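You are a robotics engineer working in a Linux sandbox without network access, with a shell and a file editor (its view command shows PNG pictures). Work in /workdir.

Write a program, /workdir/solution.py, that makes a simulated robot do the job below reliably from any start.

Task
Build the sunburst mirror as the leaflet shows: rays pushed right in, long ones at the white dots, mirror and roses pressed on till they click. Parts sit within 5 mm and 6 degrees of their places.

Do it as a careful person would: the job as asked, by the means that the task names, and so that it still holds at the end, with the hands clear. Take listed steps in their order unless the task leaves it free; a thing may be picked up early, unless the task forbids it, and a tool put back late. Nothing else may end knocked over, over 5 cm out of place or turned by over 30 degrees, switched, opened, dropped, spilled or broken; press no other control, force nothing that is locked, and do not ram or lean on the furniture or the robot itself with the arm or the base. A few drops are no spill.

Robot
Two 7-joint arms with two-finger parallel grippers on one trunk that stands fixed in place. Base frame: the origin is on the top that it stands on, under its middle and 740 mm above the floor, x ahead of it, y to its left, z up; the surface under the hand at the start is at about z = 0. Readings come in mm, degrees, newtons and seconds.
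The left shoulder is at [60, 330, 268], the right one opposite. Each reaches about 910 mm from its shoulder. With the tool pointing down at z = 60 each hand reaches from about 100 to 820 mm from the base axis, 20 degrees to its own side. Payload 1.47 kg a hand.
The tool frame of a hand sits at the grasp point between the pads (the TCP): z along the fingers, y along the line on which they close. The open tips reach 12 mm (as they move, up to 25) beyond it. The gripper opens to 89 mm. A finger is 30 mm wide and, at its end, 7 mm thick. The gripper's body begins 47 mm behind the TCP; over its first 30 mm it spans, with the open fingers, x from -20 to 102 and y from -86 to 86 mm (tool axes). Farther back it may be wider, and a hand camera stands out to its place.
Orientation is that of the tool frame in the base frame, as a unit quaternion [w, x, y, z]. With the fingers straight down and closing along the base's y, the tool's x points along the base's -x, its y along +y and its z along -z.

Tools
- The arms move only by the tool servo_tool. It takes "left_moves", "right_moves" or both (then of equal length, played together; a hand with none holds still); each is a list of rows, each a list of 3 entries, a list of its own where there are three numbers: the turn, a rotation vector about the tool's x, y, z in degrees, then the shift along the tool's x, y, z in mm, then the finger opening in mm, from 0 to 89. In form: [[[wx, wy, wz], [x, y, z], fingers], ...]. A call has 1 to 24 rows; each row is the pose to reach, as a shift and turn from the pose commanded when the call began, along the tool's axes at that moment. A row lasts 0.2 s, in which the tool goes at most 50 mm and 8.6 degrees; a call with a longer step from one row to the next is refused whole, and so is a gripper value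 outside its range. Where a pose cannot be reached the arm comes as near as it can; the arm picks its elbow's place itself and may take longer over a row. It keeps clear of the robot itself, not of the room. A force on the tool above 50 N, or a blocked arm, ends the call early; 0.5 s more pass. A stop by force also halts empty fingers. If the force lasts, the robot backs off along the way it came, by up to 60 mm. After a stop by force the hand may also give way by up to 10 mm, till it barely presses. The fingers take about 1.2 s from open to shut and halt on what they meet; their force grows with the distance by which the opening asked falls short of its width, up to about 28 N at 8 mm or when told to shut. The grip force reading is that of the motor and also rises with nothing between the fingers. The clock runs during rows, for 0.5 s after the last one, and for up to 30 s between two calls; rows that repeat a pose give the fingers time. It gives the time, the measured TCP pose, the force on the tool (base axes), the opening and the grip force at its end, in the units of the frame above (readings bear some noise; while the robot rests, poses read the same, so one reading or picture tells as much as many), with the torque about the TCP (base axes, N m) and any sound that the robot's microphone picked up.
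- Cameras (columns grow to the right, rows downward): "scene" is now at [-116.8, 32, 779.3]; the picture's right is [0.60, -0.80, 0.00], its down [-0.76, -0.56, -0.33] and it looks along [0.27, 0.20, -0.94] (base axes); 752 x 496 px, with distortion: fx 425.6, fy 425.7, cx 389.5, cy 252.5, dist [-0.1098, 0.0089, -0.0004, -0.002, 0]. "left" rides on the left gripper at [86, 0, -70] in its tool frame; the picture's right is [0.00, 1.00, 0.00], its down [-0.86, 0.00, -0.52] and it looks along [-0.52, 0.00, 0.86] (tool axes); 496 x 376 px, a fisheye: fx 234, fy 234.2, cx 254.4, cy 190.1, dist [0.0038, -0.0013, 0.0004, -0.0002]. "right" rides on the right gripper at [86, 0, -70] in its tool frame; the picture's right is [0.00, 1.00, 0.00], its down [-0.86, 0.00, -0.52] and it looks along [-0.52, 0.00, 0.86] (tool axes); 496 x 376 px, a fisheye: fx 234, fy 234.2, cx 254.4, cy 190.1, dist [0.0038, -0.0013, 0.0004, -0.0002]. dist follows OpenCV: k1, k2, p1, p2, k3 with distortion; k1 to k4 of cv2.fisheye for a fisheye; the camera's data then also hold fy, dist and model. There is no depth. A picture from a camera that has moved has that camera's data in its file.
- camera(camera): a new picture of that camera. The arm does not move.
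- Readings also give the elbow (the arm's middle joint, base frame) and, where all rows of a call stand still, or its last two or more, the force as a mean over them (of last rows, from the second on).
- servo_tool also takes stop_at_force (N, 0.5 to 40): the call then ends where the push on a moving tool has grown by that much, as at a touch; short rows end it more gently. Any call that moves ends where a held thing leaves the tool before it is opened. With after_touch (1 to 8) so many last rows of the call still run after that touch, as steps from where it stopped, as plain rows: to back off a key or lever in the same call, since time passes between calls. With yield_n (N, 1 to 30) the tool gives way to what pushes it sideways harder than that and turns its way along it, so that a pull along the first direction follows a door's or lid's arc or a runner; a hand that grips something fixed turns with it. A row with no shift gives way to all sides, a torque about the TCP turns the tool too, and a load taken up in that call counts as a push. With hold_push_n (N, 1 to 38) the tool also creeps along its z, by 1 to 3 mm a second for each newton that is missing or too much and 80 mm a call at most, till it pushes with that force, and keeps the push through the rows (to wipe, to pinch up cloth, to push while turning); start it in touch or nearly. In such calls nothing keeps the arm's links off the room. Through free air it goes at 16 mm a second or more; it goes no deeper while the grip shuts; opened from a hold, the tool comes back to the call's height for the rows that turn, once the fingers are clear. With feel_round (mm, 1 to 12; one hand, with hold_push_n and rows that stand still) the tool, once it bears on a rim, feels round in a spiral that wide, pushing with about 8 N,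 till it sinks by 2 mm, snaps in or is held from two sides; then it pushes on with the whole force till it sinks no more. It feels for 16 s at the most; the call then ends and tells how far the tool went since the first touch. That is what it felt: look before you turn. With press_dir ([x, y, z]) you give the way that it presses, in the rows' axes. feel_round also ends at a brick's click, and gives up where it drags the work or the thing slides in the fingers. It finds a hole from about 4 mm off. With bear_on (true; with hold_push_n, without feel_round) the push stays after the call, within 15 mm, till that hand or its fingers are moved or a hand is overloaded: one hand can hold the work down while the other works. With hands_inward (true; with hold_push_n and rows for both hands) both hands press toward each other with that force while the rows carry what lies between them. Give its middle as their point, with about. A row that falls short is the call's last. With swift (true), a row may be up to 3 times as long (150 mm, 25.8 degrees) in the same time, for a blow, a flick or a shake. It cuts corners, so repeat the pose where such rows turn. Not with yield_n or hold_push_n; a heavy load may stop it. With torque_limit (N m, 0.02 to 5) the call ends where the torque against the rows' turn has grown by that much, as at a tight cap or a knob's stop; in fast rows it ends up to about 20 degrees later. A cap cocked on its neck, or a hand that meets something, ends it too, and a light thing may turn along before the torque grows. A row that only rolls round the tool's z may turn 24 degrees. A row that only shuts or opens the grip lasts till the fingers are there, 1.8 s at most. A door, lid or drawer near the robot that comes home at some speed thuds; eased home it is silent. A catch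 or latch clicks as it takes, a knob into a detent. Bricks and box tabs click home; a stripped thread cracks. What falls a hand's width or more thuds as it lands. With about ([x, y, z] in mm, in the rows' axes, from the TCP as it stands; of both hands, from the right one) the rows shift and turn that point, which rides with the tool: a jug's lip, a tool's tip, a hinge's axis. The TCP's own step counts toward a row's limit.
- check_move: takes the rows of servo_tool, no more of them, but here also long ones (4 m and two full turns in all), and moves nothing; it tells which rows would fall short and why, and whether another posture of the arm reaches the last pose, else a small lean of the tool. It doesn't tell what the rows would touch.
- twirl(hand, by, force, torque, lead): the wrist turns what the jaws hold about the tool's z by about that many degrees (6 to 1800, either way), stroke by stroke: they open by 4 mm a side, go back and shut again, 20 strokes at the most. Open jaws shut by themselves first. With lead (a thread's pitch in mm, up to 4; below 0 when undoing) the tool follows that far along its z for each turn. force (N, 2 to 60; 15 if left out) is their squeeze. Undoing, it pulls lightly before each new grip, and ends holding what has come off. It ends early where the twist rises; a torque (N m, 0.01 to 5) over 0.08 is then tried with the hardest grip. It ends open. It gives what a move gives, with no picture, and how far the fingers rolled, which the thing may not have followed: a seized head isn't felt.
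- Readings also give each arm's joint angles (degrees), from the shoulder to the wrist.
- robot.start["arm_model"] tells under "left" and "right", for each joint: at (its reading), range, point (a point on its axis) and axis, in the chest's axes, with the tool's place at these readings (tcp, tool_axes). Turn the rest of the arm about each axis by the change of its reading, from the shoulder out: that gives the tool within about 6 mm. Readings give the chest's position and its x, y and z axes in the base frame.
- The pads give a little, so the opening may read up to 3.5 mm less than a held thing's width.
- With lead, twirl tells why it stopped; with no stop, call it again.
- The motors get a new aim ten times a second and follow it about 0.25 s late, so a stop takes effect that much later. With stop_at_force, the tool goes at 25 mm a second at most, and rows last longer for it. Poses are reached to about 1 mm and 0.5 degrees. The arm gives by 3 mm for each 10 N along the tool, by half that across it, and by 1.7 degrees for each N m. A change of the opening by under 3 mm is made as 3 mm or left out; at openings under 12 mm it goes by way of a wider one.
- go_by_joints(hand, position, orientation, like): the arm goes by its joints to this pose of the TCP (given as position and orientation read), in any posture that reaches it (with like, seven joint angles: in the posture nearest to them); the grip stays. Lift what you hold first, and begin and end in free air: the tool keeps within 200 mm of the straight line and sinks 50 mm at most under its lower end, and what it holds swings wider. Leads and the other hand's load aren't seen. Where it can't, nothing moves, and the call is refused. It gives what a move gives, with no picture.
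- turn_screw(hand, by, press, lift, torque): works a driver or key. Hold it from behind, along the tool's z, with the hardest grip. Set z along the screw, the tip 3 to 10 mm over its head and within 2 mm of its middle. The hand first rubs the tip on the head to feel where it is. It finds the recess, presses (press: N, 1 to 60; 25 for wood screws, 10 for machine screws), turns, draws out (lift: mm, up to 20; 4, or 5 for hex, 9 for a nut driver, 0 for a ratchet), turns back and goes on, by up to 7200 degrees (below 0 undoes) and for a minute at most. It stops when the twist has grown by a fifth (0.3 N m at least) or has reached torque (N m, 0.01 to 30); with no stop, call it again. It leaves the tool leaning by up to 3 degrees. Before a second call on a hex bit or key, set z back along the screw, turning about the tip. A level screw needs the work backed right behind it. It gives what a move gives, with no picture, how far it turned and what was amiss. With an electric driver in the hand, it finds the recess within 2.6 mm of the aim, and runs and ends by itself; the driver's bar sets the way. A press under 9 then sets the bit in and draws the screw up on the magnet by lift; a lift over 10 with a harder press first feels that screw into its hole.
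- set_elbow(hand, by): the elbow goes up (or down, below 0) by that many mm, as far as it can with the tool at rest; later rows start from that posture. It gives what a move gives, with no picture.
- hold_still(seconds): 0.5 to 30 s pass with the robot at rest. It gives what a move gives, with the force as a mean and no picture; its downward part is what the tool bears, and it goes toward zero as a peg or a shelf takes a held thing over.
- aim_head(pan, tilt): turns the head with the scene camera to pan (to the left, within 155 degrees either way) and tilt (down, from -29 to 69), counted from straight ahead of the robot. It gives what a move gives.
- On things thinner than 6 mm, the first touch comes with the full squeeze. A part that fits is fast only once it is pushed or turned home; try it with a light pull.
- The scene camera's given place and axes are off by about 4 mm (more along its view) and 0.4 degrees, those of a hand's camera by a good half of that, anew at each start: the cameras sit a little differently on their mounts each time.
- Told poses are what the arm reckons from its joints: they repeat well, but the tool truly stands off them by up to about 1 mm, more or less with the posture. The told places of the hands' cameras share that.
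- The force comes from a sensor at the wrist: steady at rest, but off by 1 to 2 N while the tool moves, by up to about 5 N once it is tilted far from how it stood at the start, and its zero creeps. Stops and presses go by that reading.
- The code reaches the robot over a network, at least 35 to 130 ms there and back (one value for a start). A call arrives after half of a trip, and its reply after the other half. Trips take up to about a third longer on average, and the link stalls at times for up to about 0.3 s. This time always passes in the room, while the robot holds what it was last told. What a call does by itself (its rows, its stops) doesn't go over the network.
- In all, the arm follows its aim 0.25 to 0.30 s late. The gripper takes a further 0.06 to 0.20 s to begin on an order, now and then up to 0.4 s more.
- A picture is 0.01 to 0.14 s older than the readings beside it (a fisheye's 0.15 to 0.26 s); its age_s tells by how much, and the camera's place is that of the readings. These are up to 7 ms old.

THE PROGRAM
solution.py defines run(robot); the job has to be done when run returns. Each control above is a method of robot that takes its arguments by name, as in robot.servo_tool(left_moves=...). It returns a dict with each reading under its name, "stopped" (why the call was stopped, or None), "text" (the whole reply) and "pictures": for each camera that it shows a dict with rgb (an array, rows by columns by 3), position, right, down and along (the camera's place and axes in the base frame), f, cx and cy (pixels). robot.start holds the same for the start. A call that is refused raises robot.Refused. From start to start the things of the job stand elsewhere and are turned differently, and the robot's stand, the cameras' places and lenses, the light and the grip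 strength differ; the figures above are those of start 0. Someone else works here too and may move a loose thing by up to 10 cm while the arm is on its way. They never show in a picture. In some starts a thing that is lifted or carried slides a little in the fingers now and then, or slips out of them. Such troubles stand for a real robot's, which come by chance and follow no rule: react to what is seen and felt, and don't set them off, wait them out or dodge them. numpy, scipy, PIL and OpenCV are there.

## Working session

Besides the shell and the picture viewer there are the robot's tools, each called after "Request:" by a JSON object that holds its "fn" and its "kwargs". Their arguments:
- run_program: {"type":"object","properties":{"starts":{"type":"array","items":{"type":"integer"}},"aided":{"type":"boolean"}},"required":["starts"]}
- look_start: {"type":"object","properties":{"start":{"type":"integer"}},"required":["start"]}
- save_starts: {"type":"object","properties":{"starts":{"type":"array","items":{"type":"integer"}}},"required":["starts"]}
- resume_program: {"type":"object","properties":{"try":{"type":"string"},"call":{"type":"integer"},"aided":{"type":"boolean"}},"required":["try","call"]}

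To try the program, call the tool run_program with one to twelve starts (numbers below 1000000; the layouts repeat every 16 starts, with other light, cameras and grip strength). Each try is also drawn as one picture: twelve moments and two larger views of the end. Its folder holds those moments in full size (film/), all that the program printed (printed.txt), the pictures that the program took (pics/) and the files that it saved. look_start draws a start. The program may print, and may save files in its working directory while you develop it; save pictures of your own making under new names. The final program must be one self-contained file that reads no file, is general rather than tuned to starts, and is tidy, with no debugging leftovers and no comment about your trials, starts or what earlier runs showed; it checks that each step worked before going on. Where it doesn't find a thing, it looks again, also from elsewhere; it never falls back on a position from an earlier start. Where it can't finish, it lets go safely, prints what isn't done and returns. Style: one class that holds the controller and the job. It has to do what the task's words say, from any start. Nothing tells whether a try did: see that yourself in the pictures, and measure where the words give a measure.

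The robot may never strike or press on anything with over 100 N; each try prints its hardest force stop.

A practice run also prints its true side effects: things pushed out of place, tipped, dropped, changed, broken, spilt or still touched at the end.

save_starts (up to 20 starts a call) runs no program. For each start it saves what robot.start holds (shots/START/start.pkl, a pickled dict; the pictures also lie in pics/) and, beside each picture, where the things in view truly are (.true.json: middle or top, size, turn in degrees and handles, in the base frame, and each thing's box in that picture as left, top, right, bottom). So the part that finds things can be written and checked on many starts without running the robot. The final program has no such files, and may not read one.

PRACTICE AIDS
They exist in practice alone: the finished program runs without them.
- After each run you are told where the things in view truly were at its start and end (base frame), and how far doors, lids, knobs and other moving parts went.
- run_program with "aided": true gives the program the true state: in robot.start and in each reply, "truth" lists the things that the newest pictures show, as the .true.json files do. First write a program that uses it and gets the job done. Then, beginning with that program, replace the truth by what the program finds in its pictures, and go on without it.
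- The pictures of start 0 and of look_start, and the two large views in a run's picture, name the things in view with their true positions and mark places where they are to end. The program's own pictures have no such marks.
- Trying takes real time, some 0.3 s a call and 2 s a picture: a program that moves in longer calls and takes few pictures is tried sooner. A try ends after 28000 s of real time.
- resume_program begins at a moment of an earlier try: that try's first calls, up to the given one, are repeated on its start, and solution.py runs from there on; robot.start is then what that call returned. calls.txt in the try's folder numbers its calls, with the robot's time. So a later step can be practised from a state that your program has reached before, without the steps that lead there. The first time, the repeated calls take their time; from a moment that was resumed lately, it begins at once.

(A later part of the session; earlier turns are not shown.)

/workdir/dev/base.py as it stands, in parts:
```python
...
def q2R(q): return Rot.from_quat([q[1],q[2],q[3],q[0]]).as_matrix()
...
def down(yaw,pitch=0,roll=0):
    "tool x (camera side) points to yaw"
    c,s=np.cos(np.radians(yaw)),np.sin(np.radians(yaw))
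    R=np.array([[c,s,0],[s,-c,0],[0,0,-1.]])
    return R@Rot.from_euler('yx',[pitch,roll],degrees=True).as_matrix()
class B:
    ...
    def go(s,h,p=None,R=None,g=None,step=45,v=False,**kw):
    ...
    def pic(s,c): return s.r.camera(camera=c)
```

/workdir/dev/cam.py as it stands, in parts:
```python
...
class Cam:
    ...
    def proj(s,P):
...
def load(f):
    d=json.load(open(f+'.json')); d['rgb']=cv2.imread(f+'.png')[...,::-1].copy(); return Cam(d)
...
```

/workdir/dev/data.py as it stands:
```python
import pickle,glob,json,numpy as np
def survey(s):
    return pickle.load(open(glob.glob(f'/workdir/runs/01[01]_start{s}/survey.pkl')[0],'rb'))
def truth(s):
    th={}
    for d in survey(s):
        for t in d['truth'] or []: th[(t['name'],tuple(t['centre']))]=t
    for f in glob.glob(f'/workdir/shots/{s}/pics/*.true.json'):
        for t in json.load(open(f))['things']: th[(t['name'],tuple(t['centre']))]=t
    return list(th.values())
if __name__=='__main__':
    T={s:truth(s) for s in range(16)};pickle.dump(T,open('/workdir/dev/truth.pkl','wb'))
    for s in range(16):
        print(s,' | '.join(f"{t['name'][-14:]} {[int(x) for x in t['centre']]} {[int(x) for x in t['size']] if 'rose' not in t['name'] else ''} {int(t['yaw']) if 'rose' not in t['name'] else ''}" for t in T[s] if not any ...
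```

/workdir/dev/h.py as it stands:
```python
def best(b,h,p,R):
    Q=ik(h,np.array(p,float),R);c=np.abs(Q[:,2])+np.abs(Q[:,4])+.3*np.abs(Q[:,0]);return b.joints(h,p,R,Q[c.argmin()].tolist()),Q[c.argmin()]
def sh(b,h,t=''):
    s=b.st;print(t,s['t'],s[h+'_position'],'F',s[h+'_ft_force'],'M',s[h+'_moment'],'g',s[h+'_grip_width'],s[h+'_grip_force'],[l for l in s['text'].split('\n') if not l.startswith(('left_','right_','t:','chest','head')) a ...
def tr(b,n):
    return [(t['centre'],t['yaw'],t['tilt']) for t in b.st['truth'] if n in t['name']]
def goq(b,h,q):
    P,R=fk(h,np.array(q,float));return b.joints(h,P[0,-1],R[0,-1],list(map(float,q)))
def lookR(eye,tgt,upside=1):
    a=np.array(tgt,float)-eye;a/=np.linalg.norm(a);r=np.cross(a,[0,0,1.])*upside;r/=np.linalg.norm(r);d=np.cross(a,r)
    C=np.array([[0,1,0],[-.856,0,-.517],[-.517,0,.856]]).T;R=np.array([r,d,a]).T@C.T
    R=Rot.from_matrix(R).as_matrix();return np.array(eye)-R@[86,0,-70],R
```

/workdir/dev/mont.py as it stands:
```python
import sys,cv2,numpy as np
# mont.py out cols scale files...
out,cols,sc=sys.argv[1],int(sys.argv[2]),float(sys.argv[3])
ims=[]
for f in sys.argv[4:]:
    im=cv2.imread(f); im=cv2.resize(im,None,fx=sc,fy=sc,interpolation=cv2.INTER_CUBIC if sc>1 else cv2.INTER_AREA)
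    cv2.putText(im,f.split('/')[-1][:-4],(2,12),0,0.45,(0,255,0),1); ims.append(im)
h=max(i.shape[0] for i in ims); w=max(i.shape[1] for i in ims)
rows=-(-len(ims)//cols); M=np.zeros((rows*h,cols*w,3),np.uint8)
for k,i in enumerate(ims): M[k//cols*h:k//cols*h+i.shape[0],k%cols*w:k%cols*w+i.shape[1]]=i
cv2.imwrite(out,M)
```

View /workdir/pics/m1.png

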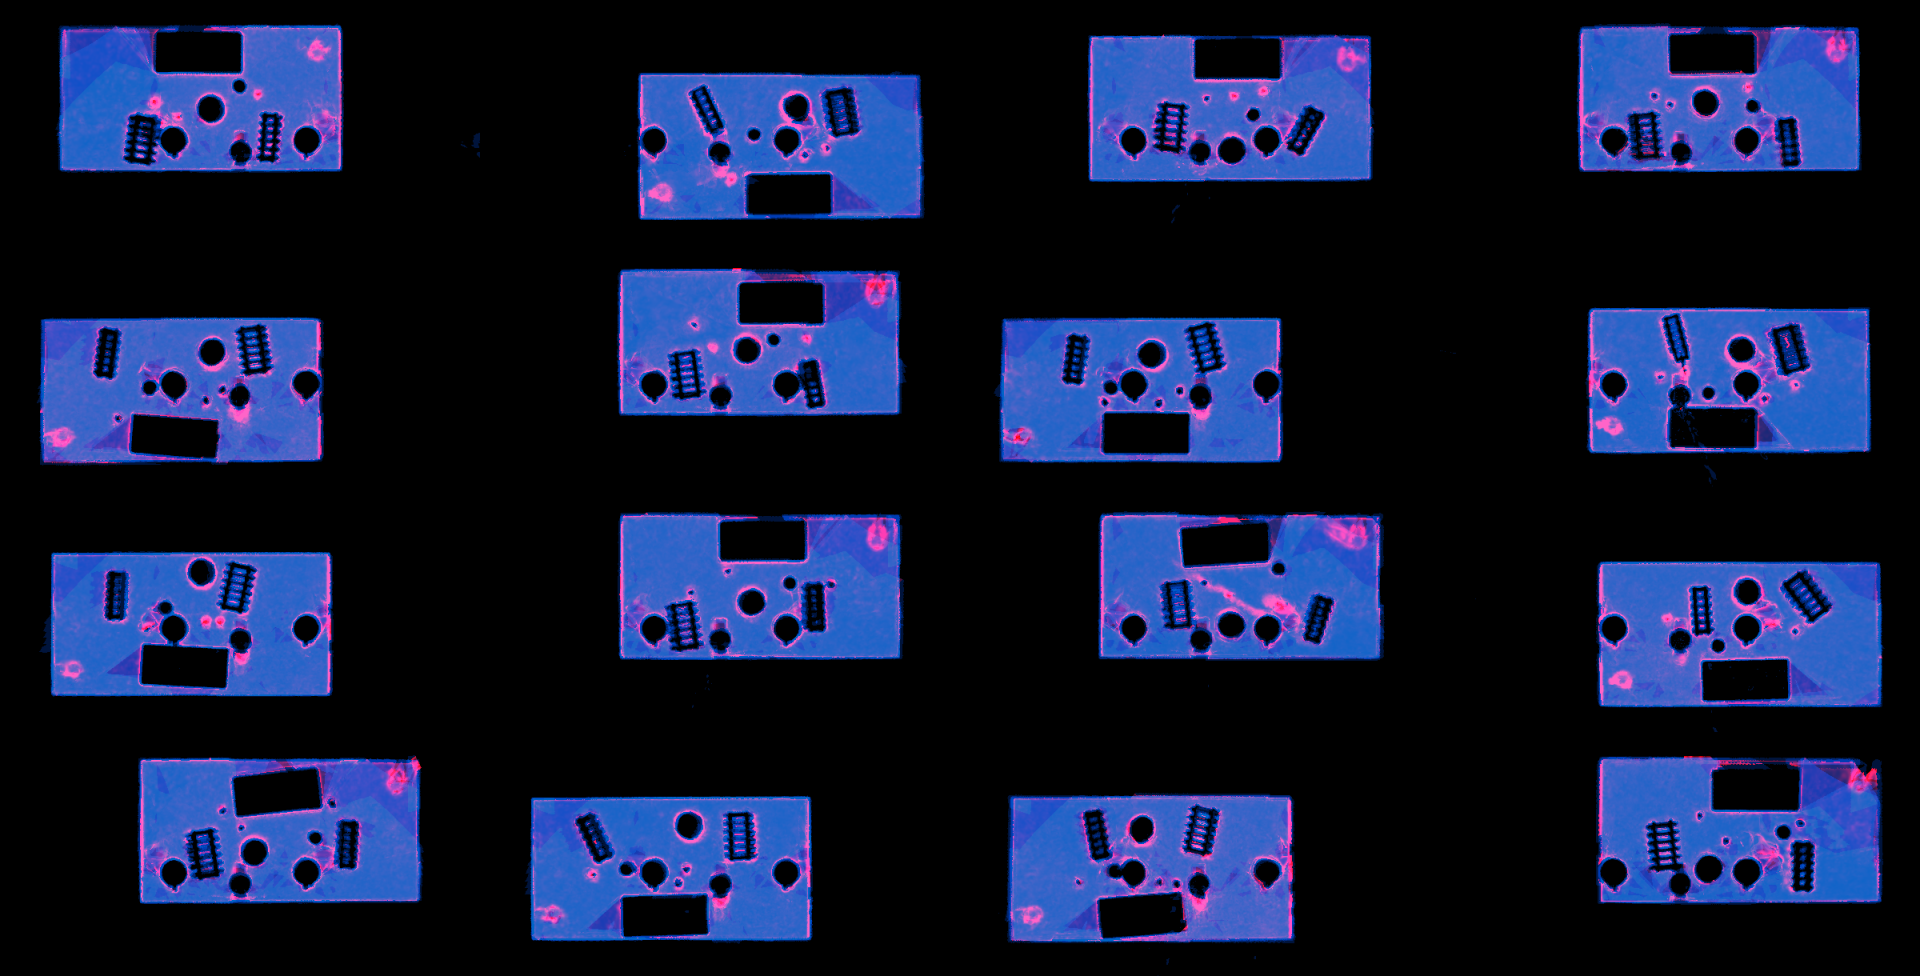

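```bash
cd /workdir && cat dev/e5.py; tail -22 runs/006_start13/calls.txt | cut -c1-150
```

```text
def run(robot):
    b=B(robot);b.g['right']=0
    c=np.array([295,155,0.]);Z=np.array([0,0,1.]);a=-54;u=down(a)[:,0];v=np.cross(Z,u)
    def pr():
        h,l=tr(b,'hub')[0],tr(b,'long')[0];return h,l,round(np.linalg.norm(np.subtract(h[0],l[0])[:2]),1)
    b.go('right',c+155*u+88*Z,down(a));b.go('right',c+155*u+30*Z,step=15)
    b.go('left',c+100*Z,down(a+180),g=30);b.go('left',c+47*Z,step=10);b.go('left',g=0)
    b.up(robot.hold_still(seconds=1));F0=np.array(b.st['right_ft_force']);M0=np.array(b.st['right_moment'])
    A=np.array([u,v,Z]);off=np.array([0,0,30.3]);pit=0
    for r in list(np.arange(148,121,-1.5))+list(np.arange(124,146,1.5))+list(np.arange(144,119,-4)):
        off[0]=r
        b.go('right',c+off@A,down(a,pit),step=1.5);t=b.st['text'];b.up(robot.hold_still(seconds=.5))
        F=A@(b.st['right_ft_force']-F0);M=A@(b.st['right_moment']-M0)
        print(off.round(1),(A@(b.st['right_position']-c)).round(1),F.round(1),M.round(2),pr(),[l for l in t.split('\n') if 'sound' in l or 'click' in l])
        off[1:]+=np.clip(.25*F[1:],-.5,.5)
    b.go('right',g=30);b.go('right',b.cmd['right'][0]+80*Z+100*u);print(pr())
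    for d in (10,20,30):
        b.go('left',c+47*Z-d*u,step=3);print(pr())
    for d in (30,60):
        b.go('left',R=down(a+180+d));print(pr())
    b.go('left',c+87*Z-30*u,step=5);print(pr());b.up(robot.hold_still(seconds=1));sh(b,'left')
    b.go('left',c+187*Z-30*u,step=10)
    for p in (20,40,-20,-40,-60): b.go('left',R=down(a+240,p));print(p,pr())
120 147.5 s hold_still
121 148.7 s servo_tool
122 149.8 s hold_still
123 151.1 s servo_tool
124 152.2 s hold_still
125 153.4 s servo_tool
126 154.6 s hold_still
127 156.2 s servo_tool
128 157.5 s servo_tool
129 158.9 s servo_tool
130 160.4 s servo_tool
131 161.8 s servo_tool
132 163.3 s servo_tool
133 164.8 s servo_tool
134 167.0 s servo_tool
135 168.6 s hold_still
136 171.3 s servo_tool
137 172.5 s servo_tool
138 173.8 s servo_tool
139 176.0 s servo_tool
140 177.8 s servo_tool
141 178.8 s servo_tool
```

```bash
cd /workdir && cat > dev/e10.py <<'E'
def run(robot):
    np.set_printoptions(suppress=True)
    b=B(robot);b.g['right']=0;b.g['left']=0
    Z=np.array([0,0,1.]);a=-54;u=down(a)[:,0];v=np.cross(Z,u);A=np.array([u,v,Z])
    def pr():
        h=tr(b,'hub')[0];l=[t for t in b.st['truth'] if 'long' in t['name']][0];return h,l['centre'],l['yaw'],l['tilt'],l['foot_top_z'],round(float(np.linalg.norm(np.subtract(h[0],l['centre'])[:2])),1),[x for x in b.st['text'].split('\n') if 'heard' in x]
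    p=b.cmd['right'][0].copy()
    for d in (4,8,12,16,20,24,28,20,10,0,-2):
        b.go('right',p-d*u,step=2);print(d,(A@b.st['right_ft_force']).round(1),pr())
    b.go('right',g=30);b.go('right',b.cmd['right'][0]+80*Z);b.go('right',b.cmd['right'][0]+150*u);print(pr())
    p=b.cmd['left'][0].copy()
    b.go('left',p-3*u,step=1);print('slid',pr())
    for z in(5,10,20,40):
        b.go('left',p-3*u+z*Z,step=5);print(z,pr())
    b.pic('right');b.pic('left')
    for d in (-30,-60,0,-60):
        b.go('left',R=down(a+180+d));print(d,pr())
    b.go('left',p+40*Z+60*u);b.go('left',p+40*Z-60*u);b.go('left',p+40*Z);print(pr())
    b.go('left',p,step=5);print(pr())
E
cat dev/base.py dev/kin.py dev/h.py dev/e10.py > solution.py
```

```text
(no output)
```

Request:
{"fn": "resume_program", "kwargs": {"try": "006_start13", "call": 126, "aided": true}}

```text
start 13: the program ran to its end; ended at 193 s after 29 calls; force stops 0; side effects: sb hub is still touched; picture: runs/012_start13/film.png
truly, at the start (base frame, mm): sunburst hub middle [295.0, 155.0, 16.0], turned 66.0 degrees; long rosebud ray middle [341.0, -93.0, 18.0], turned -88.0 degrees; long rosebud ray middle [301.0, -95.0, 18.0], turned -88.0 degrees; long rosebud ray middle [261.0, -96.0, 18.0], turned -88.0 degrees; long rosebud ray middle [221.0, -98.0, 18.0], turned -88.0 degrees; long rosebud ray middle [181.0, -99.0, 18.0], turned -88.0 degrees; long rosebud ray middle [141.0, -100.0, 18.0], turned -88.0 degrees; short pearl ray middle [325.0, 669.0, 18.0], turned 115.0 degrees; short pearl ray middle [289.0, 653.0, 18.0], turned 115.0 degrees; short pearl ray middle [253.0, 636.0, 18.0], turned 115.0 degrees; short pearl ray middle [216.0, 619.0, 18.0], turned 115.0 degrees;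 short pearl ray middle [180.0, 602.0, 18.0], turned 115.0 degrees; short pearl ray middle [144.0, 586.0, 18.0], turned 115.0 degrees; round gilt mirror middle [79.0, 470.0, 6.0], turned -155.0 degrees; pink paper rose middle [78.0, 166.0, 15.0], turned -12.0 degrees; pink paper rose middle [6.0, 205.0, 15.0], turned 88.0 degrees
truly, at the end (base frame, mm): sunburst hub middle [296.0, 156.0, 16.0], turned 6.0 degrees; long rosebud ray middle [244.0, 40.0, 16.0], turned -114.0 degrees; long rosebud ray middle [302.0, -95.0, 18.0], turned -88.0 degrees; long rosebud ray middle [262.0, -96.0, 18.0], turned -88.0 degrees; long rosebud ray middle [223.0, -89.0, 41.0], turned -87.0 degrees; long rosebud ray middle [182.0, -99.0, 18.0], turned -88.0 degrees; long rosebud ray middle [142.0, -100.0, 18.0], turned -88.0 degrees; short pearl ray middle [325.0, 669.0, 18.0], turned 115.0 degrees; short pearl ray middle [289.0, 653.0, 18.0], turned 115.0 degrees; short pearl ray middle [253.0, 636.0, 18.0], turned 115.0 degrees; pink paper rose middle [78.0, 166.0, 15.0], turned -12.0 degrees; pink paper rose middle [6.0, 205.0, 15.0], turned 88.0 degrees; pink paper rose middle [50.0, 640.0, 15.0], turned 46.0 degrees; long ray rack middle [242.0, -94.0, 9.0], turned 92.0 degrees
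4 [ 7.8 -1.3  1.4] (([293.0, 157.0, 16.0], 66.0, 0), [367.0, 57.0, 13.0], -54.0, 0, [3.0, 23.0], 124.4, [])
8 [12.1 -1.   2.5] (([293.0, 158.0, 16.0], 66.0, 0), [366.0, 58.0, 13.0], -54.0, 1, [2.0, 23.0], 123.8, [])
12 [15.8 -1.9  3.4] (([292.0, 159.0, 16.0], 66.0, 0), [365.0, 59.0, 13.0], -54.0, 1, [2.0, 24.0], 123.8, [])
16 [19.7 -2.5  4.3] (([291.0, 160.0, 16.0], 66.0, 0), [365.0, 60.0, 13.0], -54.0, 1, [2.0, 24.0], 124.4, [])
20 [23.4 -3.   4.5] (([290.0, 162.0, 16.0], 66.0, 0), [364.0, 61.0, 13.0], -54.0, 0, [2.0, 23.0], 125.2, [])
24 [25.8 -3.1  3.9] (([290.0, 162.0, 16.0], 67.0, 0), [363.0, 62.0, 13.0], -54.0, 0, [2.0, 23.0], 123.8, [])
28 [28.7 -3.5  4. ] (([289.0, 163.0, 16.0], 67.0, 0), [363.0, 63.0, 12.0], -54.0, 1, [1.0, 23.0], 124.4, [])
20 [17.3 -0.3 -0.4] (([289.0, 163.0, 16.0], 67.0, 0), [362.0, 63.0, 11.0], -55.0, 1, [0.0, 23.0], 123.8, [])
10 [10.  -0.5 -1.4] (([291.0, 160.0, 16.0], 66.0, 0), [364.0, 60.0, 11.0], -54.0, 1, [0.0, 23.0], 123.8, [])
0 [ 3.3  1.1 -3. ] (([293.0, 156.0, 16.0], 66.0, 0), [367.0, 55.0, 12.0], -54.0, 1, [0.0, 24.0], 125.2, [])
-2 [ 2.5 -0.2 -2. ] (([294.0, 156.0, 17.0], 66.0, 0), [368.0, 55.0, 12.0], -54.0, 2, [0.0, 24.0], 125.2, [])
(([295.0, 155.0, 16.0], 66.0, 0), [369.0, 54.0, 11.0], -54.0, 1, [0.0, 23.0], 125.2, [])
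slid (([293.0, 157.0, 16.0], 66.0, 0), [369.0, 54.0, 11.0], -54.0, 1, [0.0, 23.0], 128.0, [])
5 (([293.0, 157.0, 20.0], 66.0, 0), [369.0, 54.0, 13.0], -54.0, 3, [-1.0, 27.0], 128.0, [])
10 (([293.0, 158.0, 26.0], 66.0, 0), [369.0, 54.0, 18.0], -54.0, 4, [3.0, 33.0], 128.8, [])
20 (([293.0, 158.0, 36.0], 66.0, 0), [369.0, 54.0, 28.0], -54.0, 4, [13.0, 43.0], 128.8, [])
40 (([293.0, 157.0, 56.0], 66.0, 0), [368.0, 54.0, 48.0], -54.0, 4, [33.0, 63.0], 127.4, [])
-30 (([293.0, 158.0, 56.0], 36.0, 0), [308.0, 31.0, 48.0], -83.0, 4, [32.0, 63.0], 127.9, [])
-60 (([294.0, 158.0, 56.0], 6.0, 0), [242.0, 40.0, 48.0], -113.0, 4, [33.0, 63.0], 128.9, [])
0 (([293.0, 158.0, 56.0], 66.0, 0), [368.0, 54.0, 48.0], -54.0, 4, [33.0, 63.0], 128.2, [])
-60 (([293.0, 158.0, 56.0], 6.0, 0), [242.0, 41.0, 47.0], -114.0, 4, [32.0, 63.0], 127.6, [])
(([295.0, 155.0, 56.0], 6.0, 0), [244.0, 38.0, 48.0], -113.0, 4, [32.0, 63.0], 127.6, [])
(([296.0, 156.0, 16.0], 6.0, 0), [244.0, 40.0, 16.0], -114.0, 2, [3.0, 30.0], 127.1, [])
```

```bash
cd /workdir && cat > /tmp/t.py <<'E'
import sys;sys.path.insert(0,'dev')
from data import *
from cam import *
def view(c,p,R):
    Zs,Ys=np.meshgrid(np.arange(40,-70,-.25),np.arange(-100,100,.25),indexing='ij')
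    P=p+np.stack([Zs*0+15,Ys,Zs],-1)@R.T;uv=c.proj(P).astype(np.float32)
    im=cv2.remap(c.rgb,uv[...,0],uv[...,1],cv2.INTER_CUBIC);im=(255*(im/255.)**.6).astype(np.uint8)
    im[::40,::4]=(0,255,0);im[::4,::40]=(0,255,0);im[160]=(255,0,0);im[:,400]=(255,0,0);return im
d=survey(0)[5];a=view(Cam(d),*d['pose']['left'])
from base import q2R
st=pickle.load(open('shots/0/start.pkl','rb'));b=view(Cam(st['pictures']['left']),np.array(st['left_position']),q2R(st['left_orientation']))
cv2.imwrite('pics/m1.png',np.hstack([a,b])[...,::-1])
print({k:v for k,v in st['pictures']['left'].items() if k!='rgb'},{k:v for k,v in d.items() if k not in('rgb','truth')})
E
python /tmp/t.py
```

```text
{'position': array([-16.9, 730.2, 344.3]), 'right': array([-1.6e-03,  1.0e+00, -6.0e-04]), 'down': array([0.8565, 0.0017, 0.5162]), 'along': array([ 5.162e-01,  3.000e-04, -8.565e-01]), 'f': 234.0, 'cx': 254.4, 'cy': 190.1, 'fy': 234.2, 'dist': array([ 0.0038, -0.0013,  0.0004, -0.0002]), 'model': 'fisheye', 'age_s': 0.176} {'position': array([-233.8,  626. ,  502.9]), 'right': array([ 0.7064,  0.7078, -0.0023]), 'down': array([ 0.6511, -0.6486,  0.3943]), 'along': array([ 0.2776, -0.2799, -0.919 ]), 'f': 234.0, 'cx': 254.4, 'cy': 190.1, 'fy': 234.2, 'dist': array([ 0.0038, -0.0013,  0.0004, -0.0002]), 'model': 'fisheye', 'age_s': 0.157, 'name': 'left', 'q': {'left': [-130.2, -30.0, -3.1, 115.0, -1.9, 87.1, 2.0], 'right': [-89.3, -30.2, -0.5, 115.2, -0.2, 86.9, 0.0]}, 'pose': {'left': (array([-181.8,  572.9,  421.1]), array([[-7.00193849e-01,  7.07184396e-01, -9.80755011e-02],
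       [ 7.00533584e-01,  7.07028518e-01,  9.67645237e-02],
       [ 1.37772537e-01, -9.51258019e-04, -9.90463439e-01]])), 'right': (array([  59.9, -672.2,  421. ]), array([[ 0.00403112, -0.99998701,  0.00312054],
       [-0.98999567, -0.00443093, -0.14102814],
       [ 0.14104013, -0.00252082, -0.99000067]]))}, 'g': {'left': 30, 'right': 30}}
```

View /workdir/pics/m1.png

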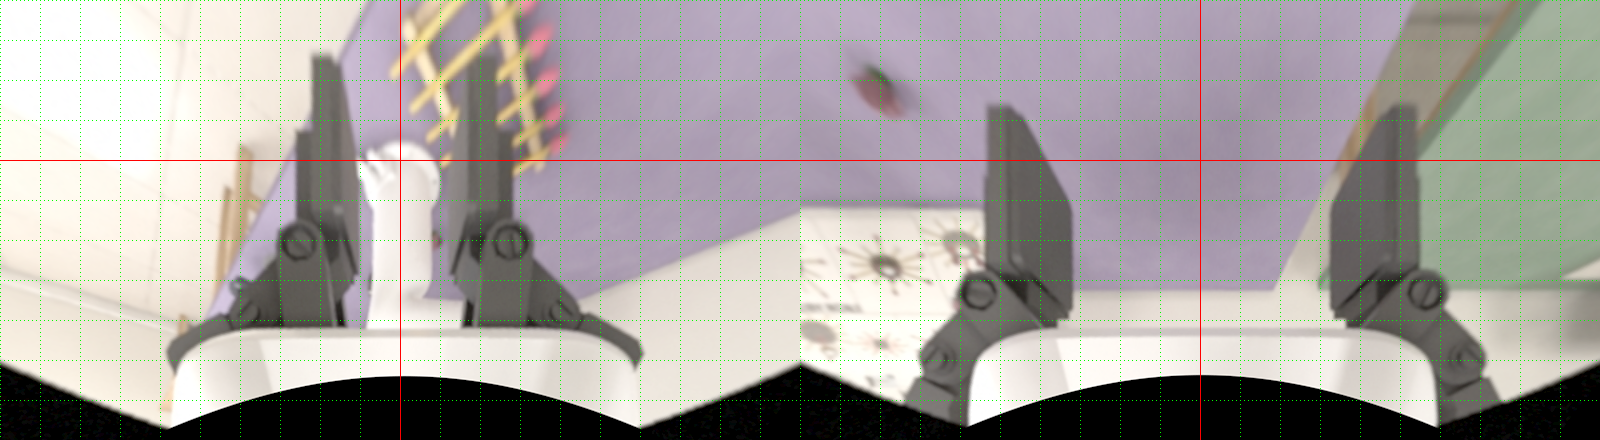

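```bash
cd /workdir && cat dev/e7.py dev/t4.py
```

```text
def run(robot):
    b=B(robot);L=[]
    def snap(c):
        o=b.pic(c);L.append((o['pictures'][c],b.st['left_joint angles'],b.st['right_joint angles'],b.st['left_grip_width'],b.st['right_grip_width']))
    goq(b,'right',[0,20,0,70,0,90,0]);b.go('right',g=8)
    b.up(robot.aim_head(pan=-45,tilt=35));snap('scene')
    goq(b,'right',[0,30,-60,50,0,80,90]);snap('scene')
    goq(b,'right',[0,30,60,40,0,80,0]);snap('scene')
    goq(b,'right',[30,20,0,100,0,0,0]);b.up(robot.aim_head(pan=-30,tilt=35));snap('scene')
    pickle.dump(L,open('snaps.pkl','wb'))
    rng=np.random.default_rng(0);S=[]
    def rec(kind,**k): S.append(dict(kind=kind,q=b.st['right_joint angles'],ql=b.st['left_joint angles'],g=b.st['right_grip_width'],text=b.st['text'],t=b.st['t'],**k))
    for i in range(130):
        mast=i%3==2
        if mast: a=np.radians(rng.uniform(-90,20));c=np.array([0,0,rng.uniform(75,150)]);r=230
        else: a=np.radians(rng.uniform(-70,80));c=np.array([60,-330,rng.uniform(75,130)]);r=rng.uniform(170,260)
        u=np.array([np.cos(a),np.sin(a),0]);p=c+r*u;R=down(rng.uniform(0,360),rng.uniform(-20,20),rng.uniform(-15,15))
        Q=ik('right',p,R)
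        if not len(Q): continue
        P,_=fk('right',Q);Q=Q[(P[:,3,0]>-90)&(P[:,3,2]>250)&(np.abs(Q[:,0])<120)]
        if not len(Q): continue
        q=Q[rng.integers(len(Q))];q0=b.st['right_joint angles'];t0=b.st['t']
        try: goq(b,'right',q)
        except robot.Refused as e: rec('refused',want=q,why=str(e));continue
        rec('go',want=q,q0=q0,t0=t0)
        for k in range(4):
            q0=b.st['right_joint angles'];o=b.go('right',b.cmd['right'][0]-45*u,step=15);rec('servo',q0=q0,cmd=b.cmd['right'])
            if 'reach' in o['text'] or o['stopped']: break
        b.sync('right');b.go('right',p,R);b.sync('right')
    pickle.dump(S,open('samples.pkl','wb'))
import pickle
from kin import *; from geo import *
from scipy.spatial.transform import Rotation as Rot
np.set_printoptions(precision=0,suppress=True,linewidth=200)
S=pickle.load(open('../runs/008_start4/samples.pkl','rb'))
def dist(q):
    P,R=fk('right',np.array(q));C=[]
    for f,a,b,r in CAPS:
        p,M=(SH['right'],np.eye(3)) if f<0 else (P[0,f],R[0,f]);C.append((f,np.linspace(p+M@a,p+M@b,15),r))
    for a,b,r in MAST: C.append((-2,np.linspace(a,b,60),r))
    o=[]
    for i,(f,A,r) in enumerate(C):
        for j,(g,B,s) in enumerate(C):
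            if (g>=f+3 and g>=3) : 
                D=np.linalg.norm(A[:,None]-B,axis=2);k=D.min(1).argmin();o.append((round(D.min()-r-s),i,j,int(A[k,2])))
    return sorted(o)[:3]
out=[]
for s in S:
    if s['kind']=='servo' and 'would meet' in s['text']: out.append((dist(s['q']),np.array(s['q']),fk('right',np.array(s['q']))[0][0,-1]))
for d,q,p in sorted(out,key=lambda x:x[0][0][1:3]): print(d,q[3:6],p)
print('refused',[(dist(s['want'])[0][:3]) for s in S if s['kind']=='refused'])
print('free',sorted(dist(s['q'])[0][:3] for s in S if s['kind']!='refused' and 'would meet' not in s['text'])[:25])
def jac(h,q):
    P,R=fk(h,q);ax=np.stack([R[0,j,:,1 if j%2 else 2] for j in range(7)])*SG[h][:,None]
    return np.vstack([np.cross(ax,P[0,-1]-P[0]).T,ax.T*200]),P[0,-1],R[0,-1]
e=[]
for s in S:
    if s['kind']=='servo' and 'reach' not in s['text'] and 'stopped' not in s['text']:
        q0,q1=np.array(s['q0']),np.array(s['q']);J,_,_=jac('right',(q0+q1)/2);n=np.linalg.svd(J)[2][-1]
        e.append((round(abs(n@(q1-q0)),1),round(np.linalg.norm(q1-q0),1),dist(q1)[0][0],q1))
print(np.percentile([x[0] for x in e],[10,50,75,90,100]))
for x in sorted(e,key=lambda x:-x[0])[:14]: print(*x)
print('----')
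for x in sorted(e,key=lambda x:-x[0])[14:100:2]: print(*x,min((HI-x[3]).min(),(x[3]-LO).min()).round())
print([(np.array(s['want']).round(),s['q']) for s in S if s['kind']=='refused' and dist(s['want'])[0][0]>60])
print(sorted(dist(s['want'])[0][:3] for s in S if s['kind']=='go')[:20])
print([(np.array(s['q']),dist(s['q'])) for s in S if 'near the robot' in s['text']])
```

```bash
cd /workdir && cat > /tmp/t.py <<'E'
import sys;sys.path.insert(0,'dev')
from data import *
from cam import *
np.set_printoptions(precision=2,suppress=True,linewidth=200)
T=pickle.load(open('dev/truth.pkl','rb'));o={}
for s in range(16):
    d=survey(s)[2];c=Cam(d);im=np.log(cv2.GaussianBlur(d['rgb'].astype(np.float32),(0,0),.5)+8)
    F=np.dstack([im[...,1],im[...,0]-im[...,1],im[...,2]-im[...,1]]);m=(F[...,1]+F[...,2]>.18)&(np.abs(F[...,1]-F[...,2])<.2)
    F-=np.median(F[m],0)-[0,.14,.16]
    def add(k,P):
        uv=c.proj(np.array(P,float)).round().astype(int)
        if 0<=uv[0]<752 and 0<=uv[1]<496:o.setdefault(k,[]).append(F[uv[1],uv[0]])
    for t in T[s]:
        C=np.array(t['centre']);y=np.radians(t['yaw']);u=np.array([np.cos(y),np.sin(y),0]);v=np.array([-u[1],u[0],0]);n=t['name']
        if abs(C[1])>240 or C[0]<60: continue
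        if 'rack' in n: continue
        if 'long' in n: add('rod',C);add('bud',C+70*u);add('rail',C-41*u+20*v-[0,0,3])
        if 'short' in n: add('rod',C);add('pearl',C+45*u)
        if 'hub' in n: add('hub',C+25*v);add('dot',C+60*u+[0,0,4]);add('peg',C+48*u+[0,0,13]);add('cpeg',C+[0,0,10])
        if 'paper' in n: [add('rose',C+k*u+j*v) for k in(-6,6) for j in(-6,6)]
        if 'mirror' in n: [add('rim',C+26*w+[0,0,3]) for w in(u,v,-u,-v)];add('glass',C+5*u)
for k,v in o.items(): print(k,len(v),*np.percentile(v,[10,50,90],axis=0).T)
E
python /tmp/t.py; ls runs/009_start5/pics runs/003_start13/pics runs/002_start3/pics| grep png | tr '\n' ' '; python dev/mont.py pics/m1.png 3 1.25 $(ls runs/009_start5/pics/*_{right,left}.png | grep -v 000_ | tail -9)
```

```text
hub 11 [-0.62 -0.56 -0.24] [0.09 0.11 0.13] [-0.11 -0.09 -0.06]
dot 11 [-0.54  0.05  0.75] [0.04 0.08 0.12] [-0.14 -0.08  0.02]
peg 11 [-0.58 -0.28 -0.04] [0.09 0.15 0.18] [-0.23 -0.14 -0.07]
cpeg 11 [-0.59  0.25  0.45] [0.11 0.15 0.18] [-0.27 -0.22 -0.08]
rod 83 [-0.36  0.28  0.56] [0.18 0.23 0.27] [-0.7  -0.58 -0.08]
pearl 20 [-0.26  0.13  0.67] [0.08 0.12 0.14] [-0.17 -0.1  -0.05]
rim 8 [-0.15  0.4   0.65] [0.07 0.15 0.24] [-0.47 -0.25  0.  ]
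glass 2 [0.25 0.31 0.37] [0.07 0.1  0.13] [-0.15 -0.11 -0.07]
rose 80 [-1.08 -0.69 -0.42] [0.15 0.42 0.51] [-0.15  0.03  0.08]
bud 63 [-0.39 -0.19 -0.05] [0.44 0.79 0.82] [0.14 0.16 0.18]
rail 63 [-0.54  0.49  0.6 ] [0.12 0.17 0.2 ] [-0.33 -0.21  0.12]
000_left.png 000_right.png 000_scene.png 003_left.png 005_left.png 010_left.png 012_left.png 016_left.png 018_left.png 021_left.png 027_scene.png 029_scene.png 032_left.png 000_left.png 000_right.png 000_scene.png 026_left.png 032_left.png 036_left.png 042_right.png 044_right.png 047_right.png 049_right.png 000_left.png 000_right.png 000_scene.png 004_left.png 008_left.png 011_left.png 013_left.png 035_left.png 039_left.png 042_left.png 046_left.png 048_left.png 070_left.png 074_left.png 077_left.png 081_left.png 083_left.png 108_left.png 110_right.png 113_right.png 
```

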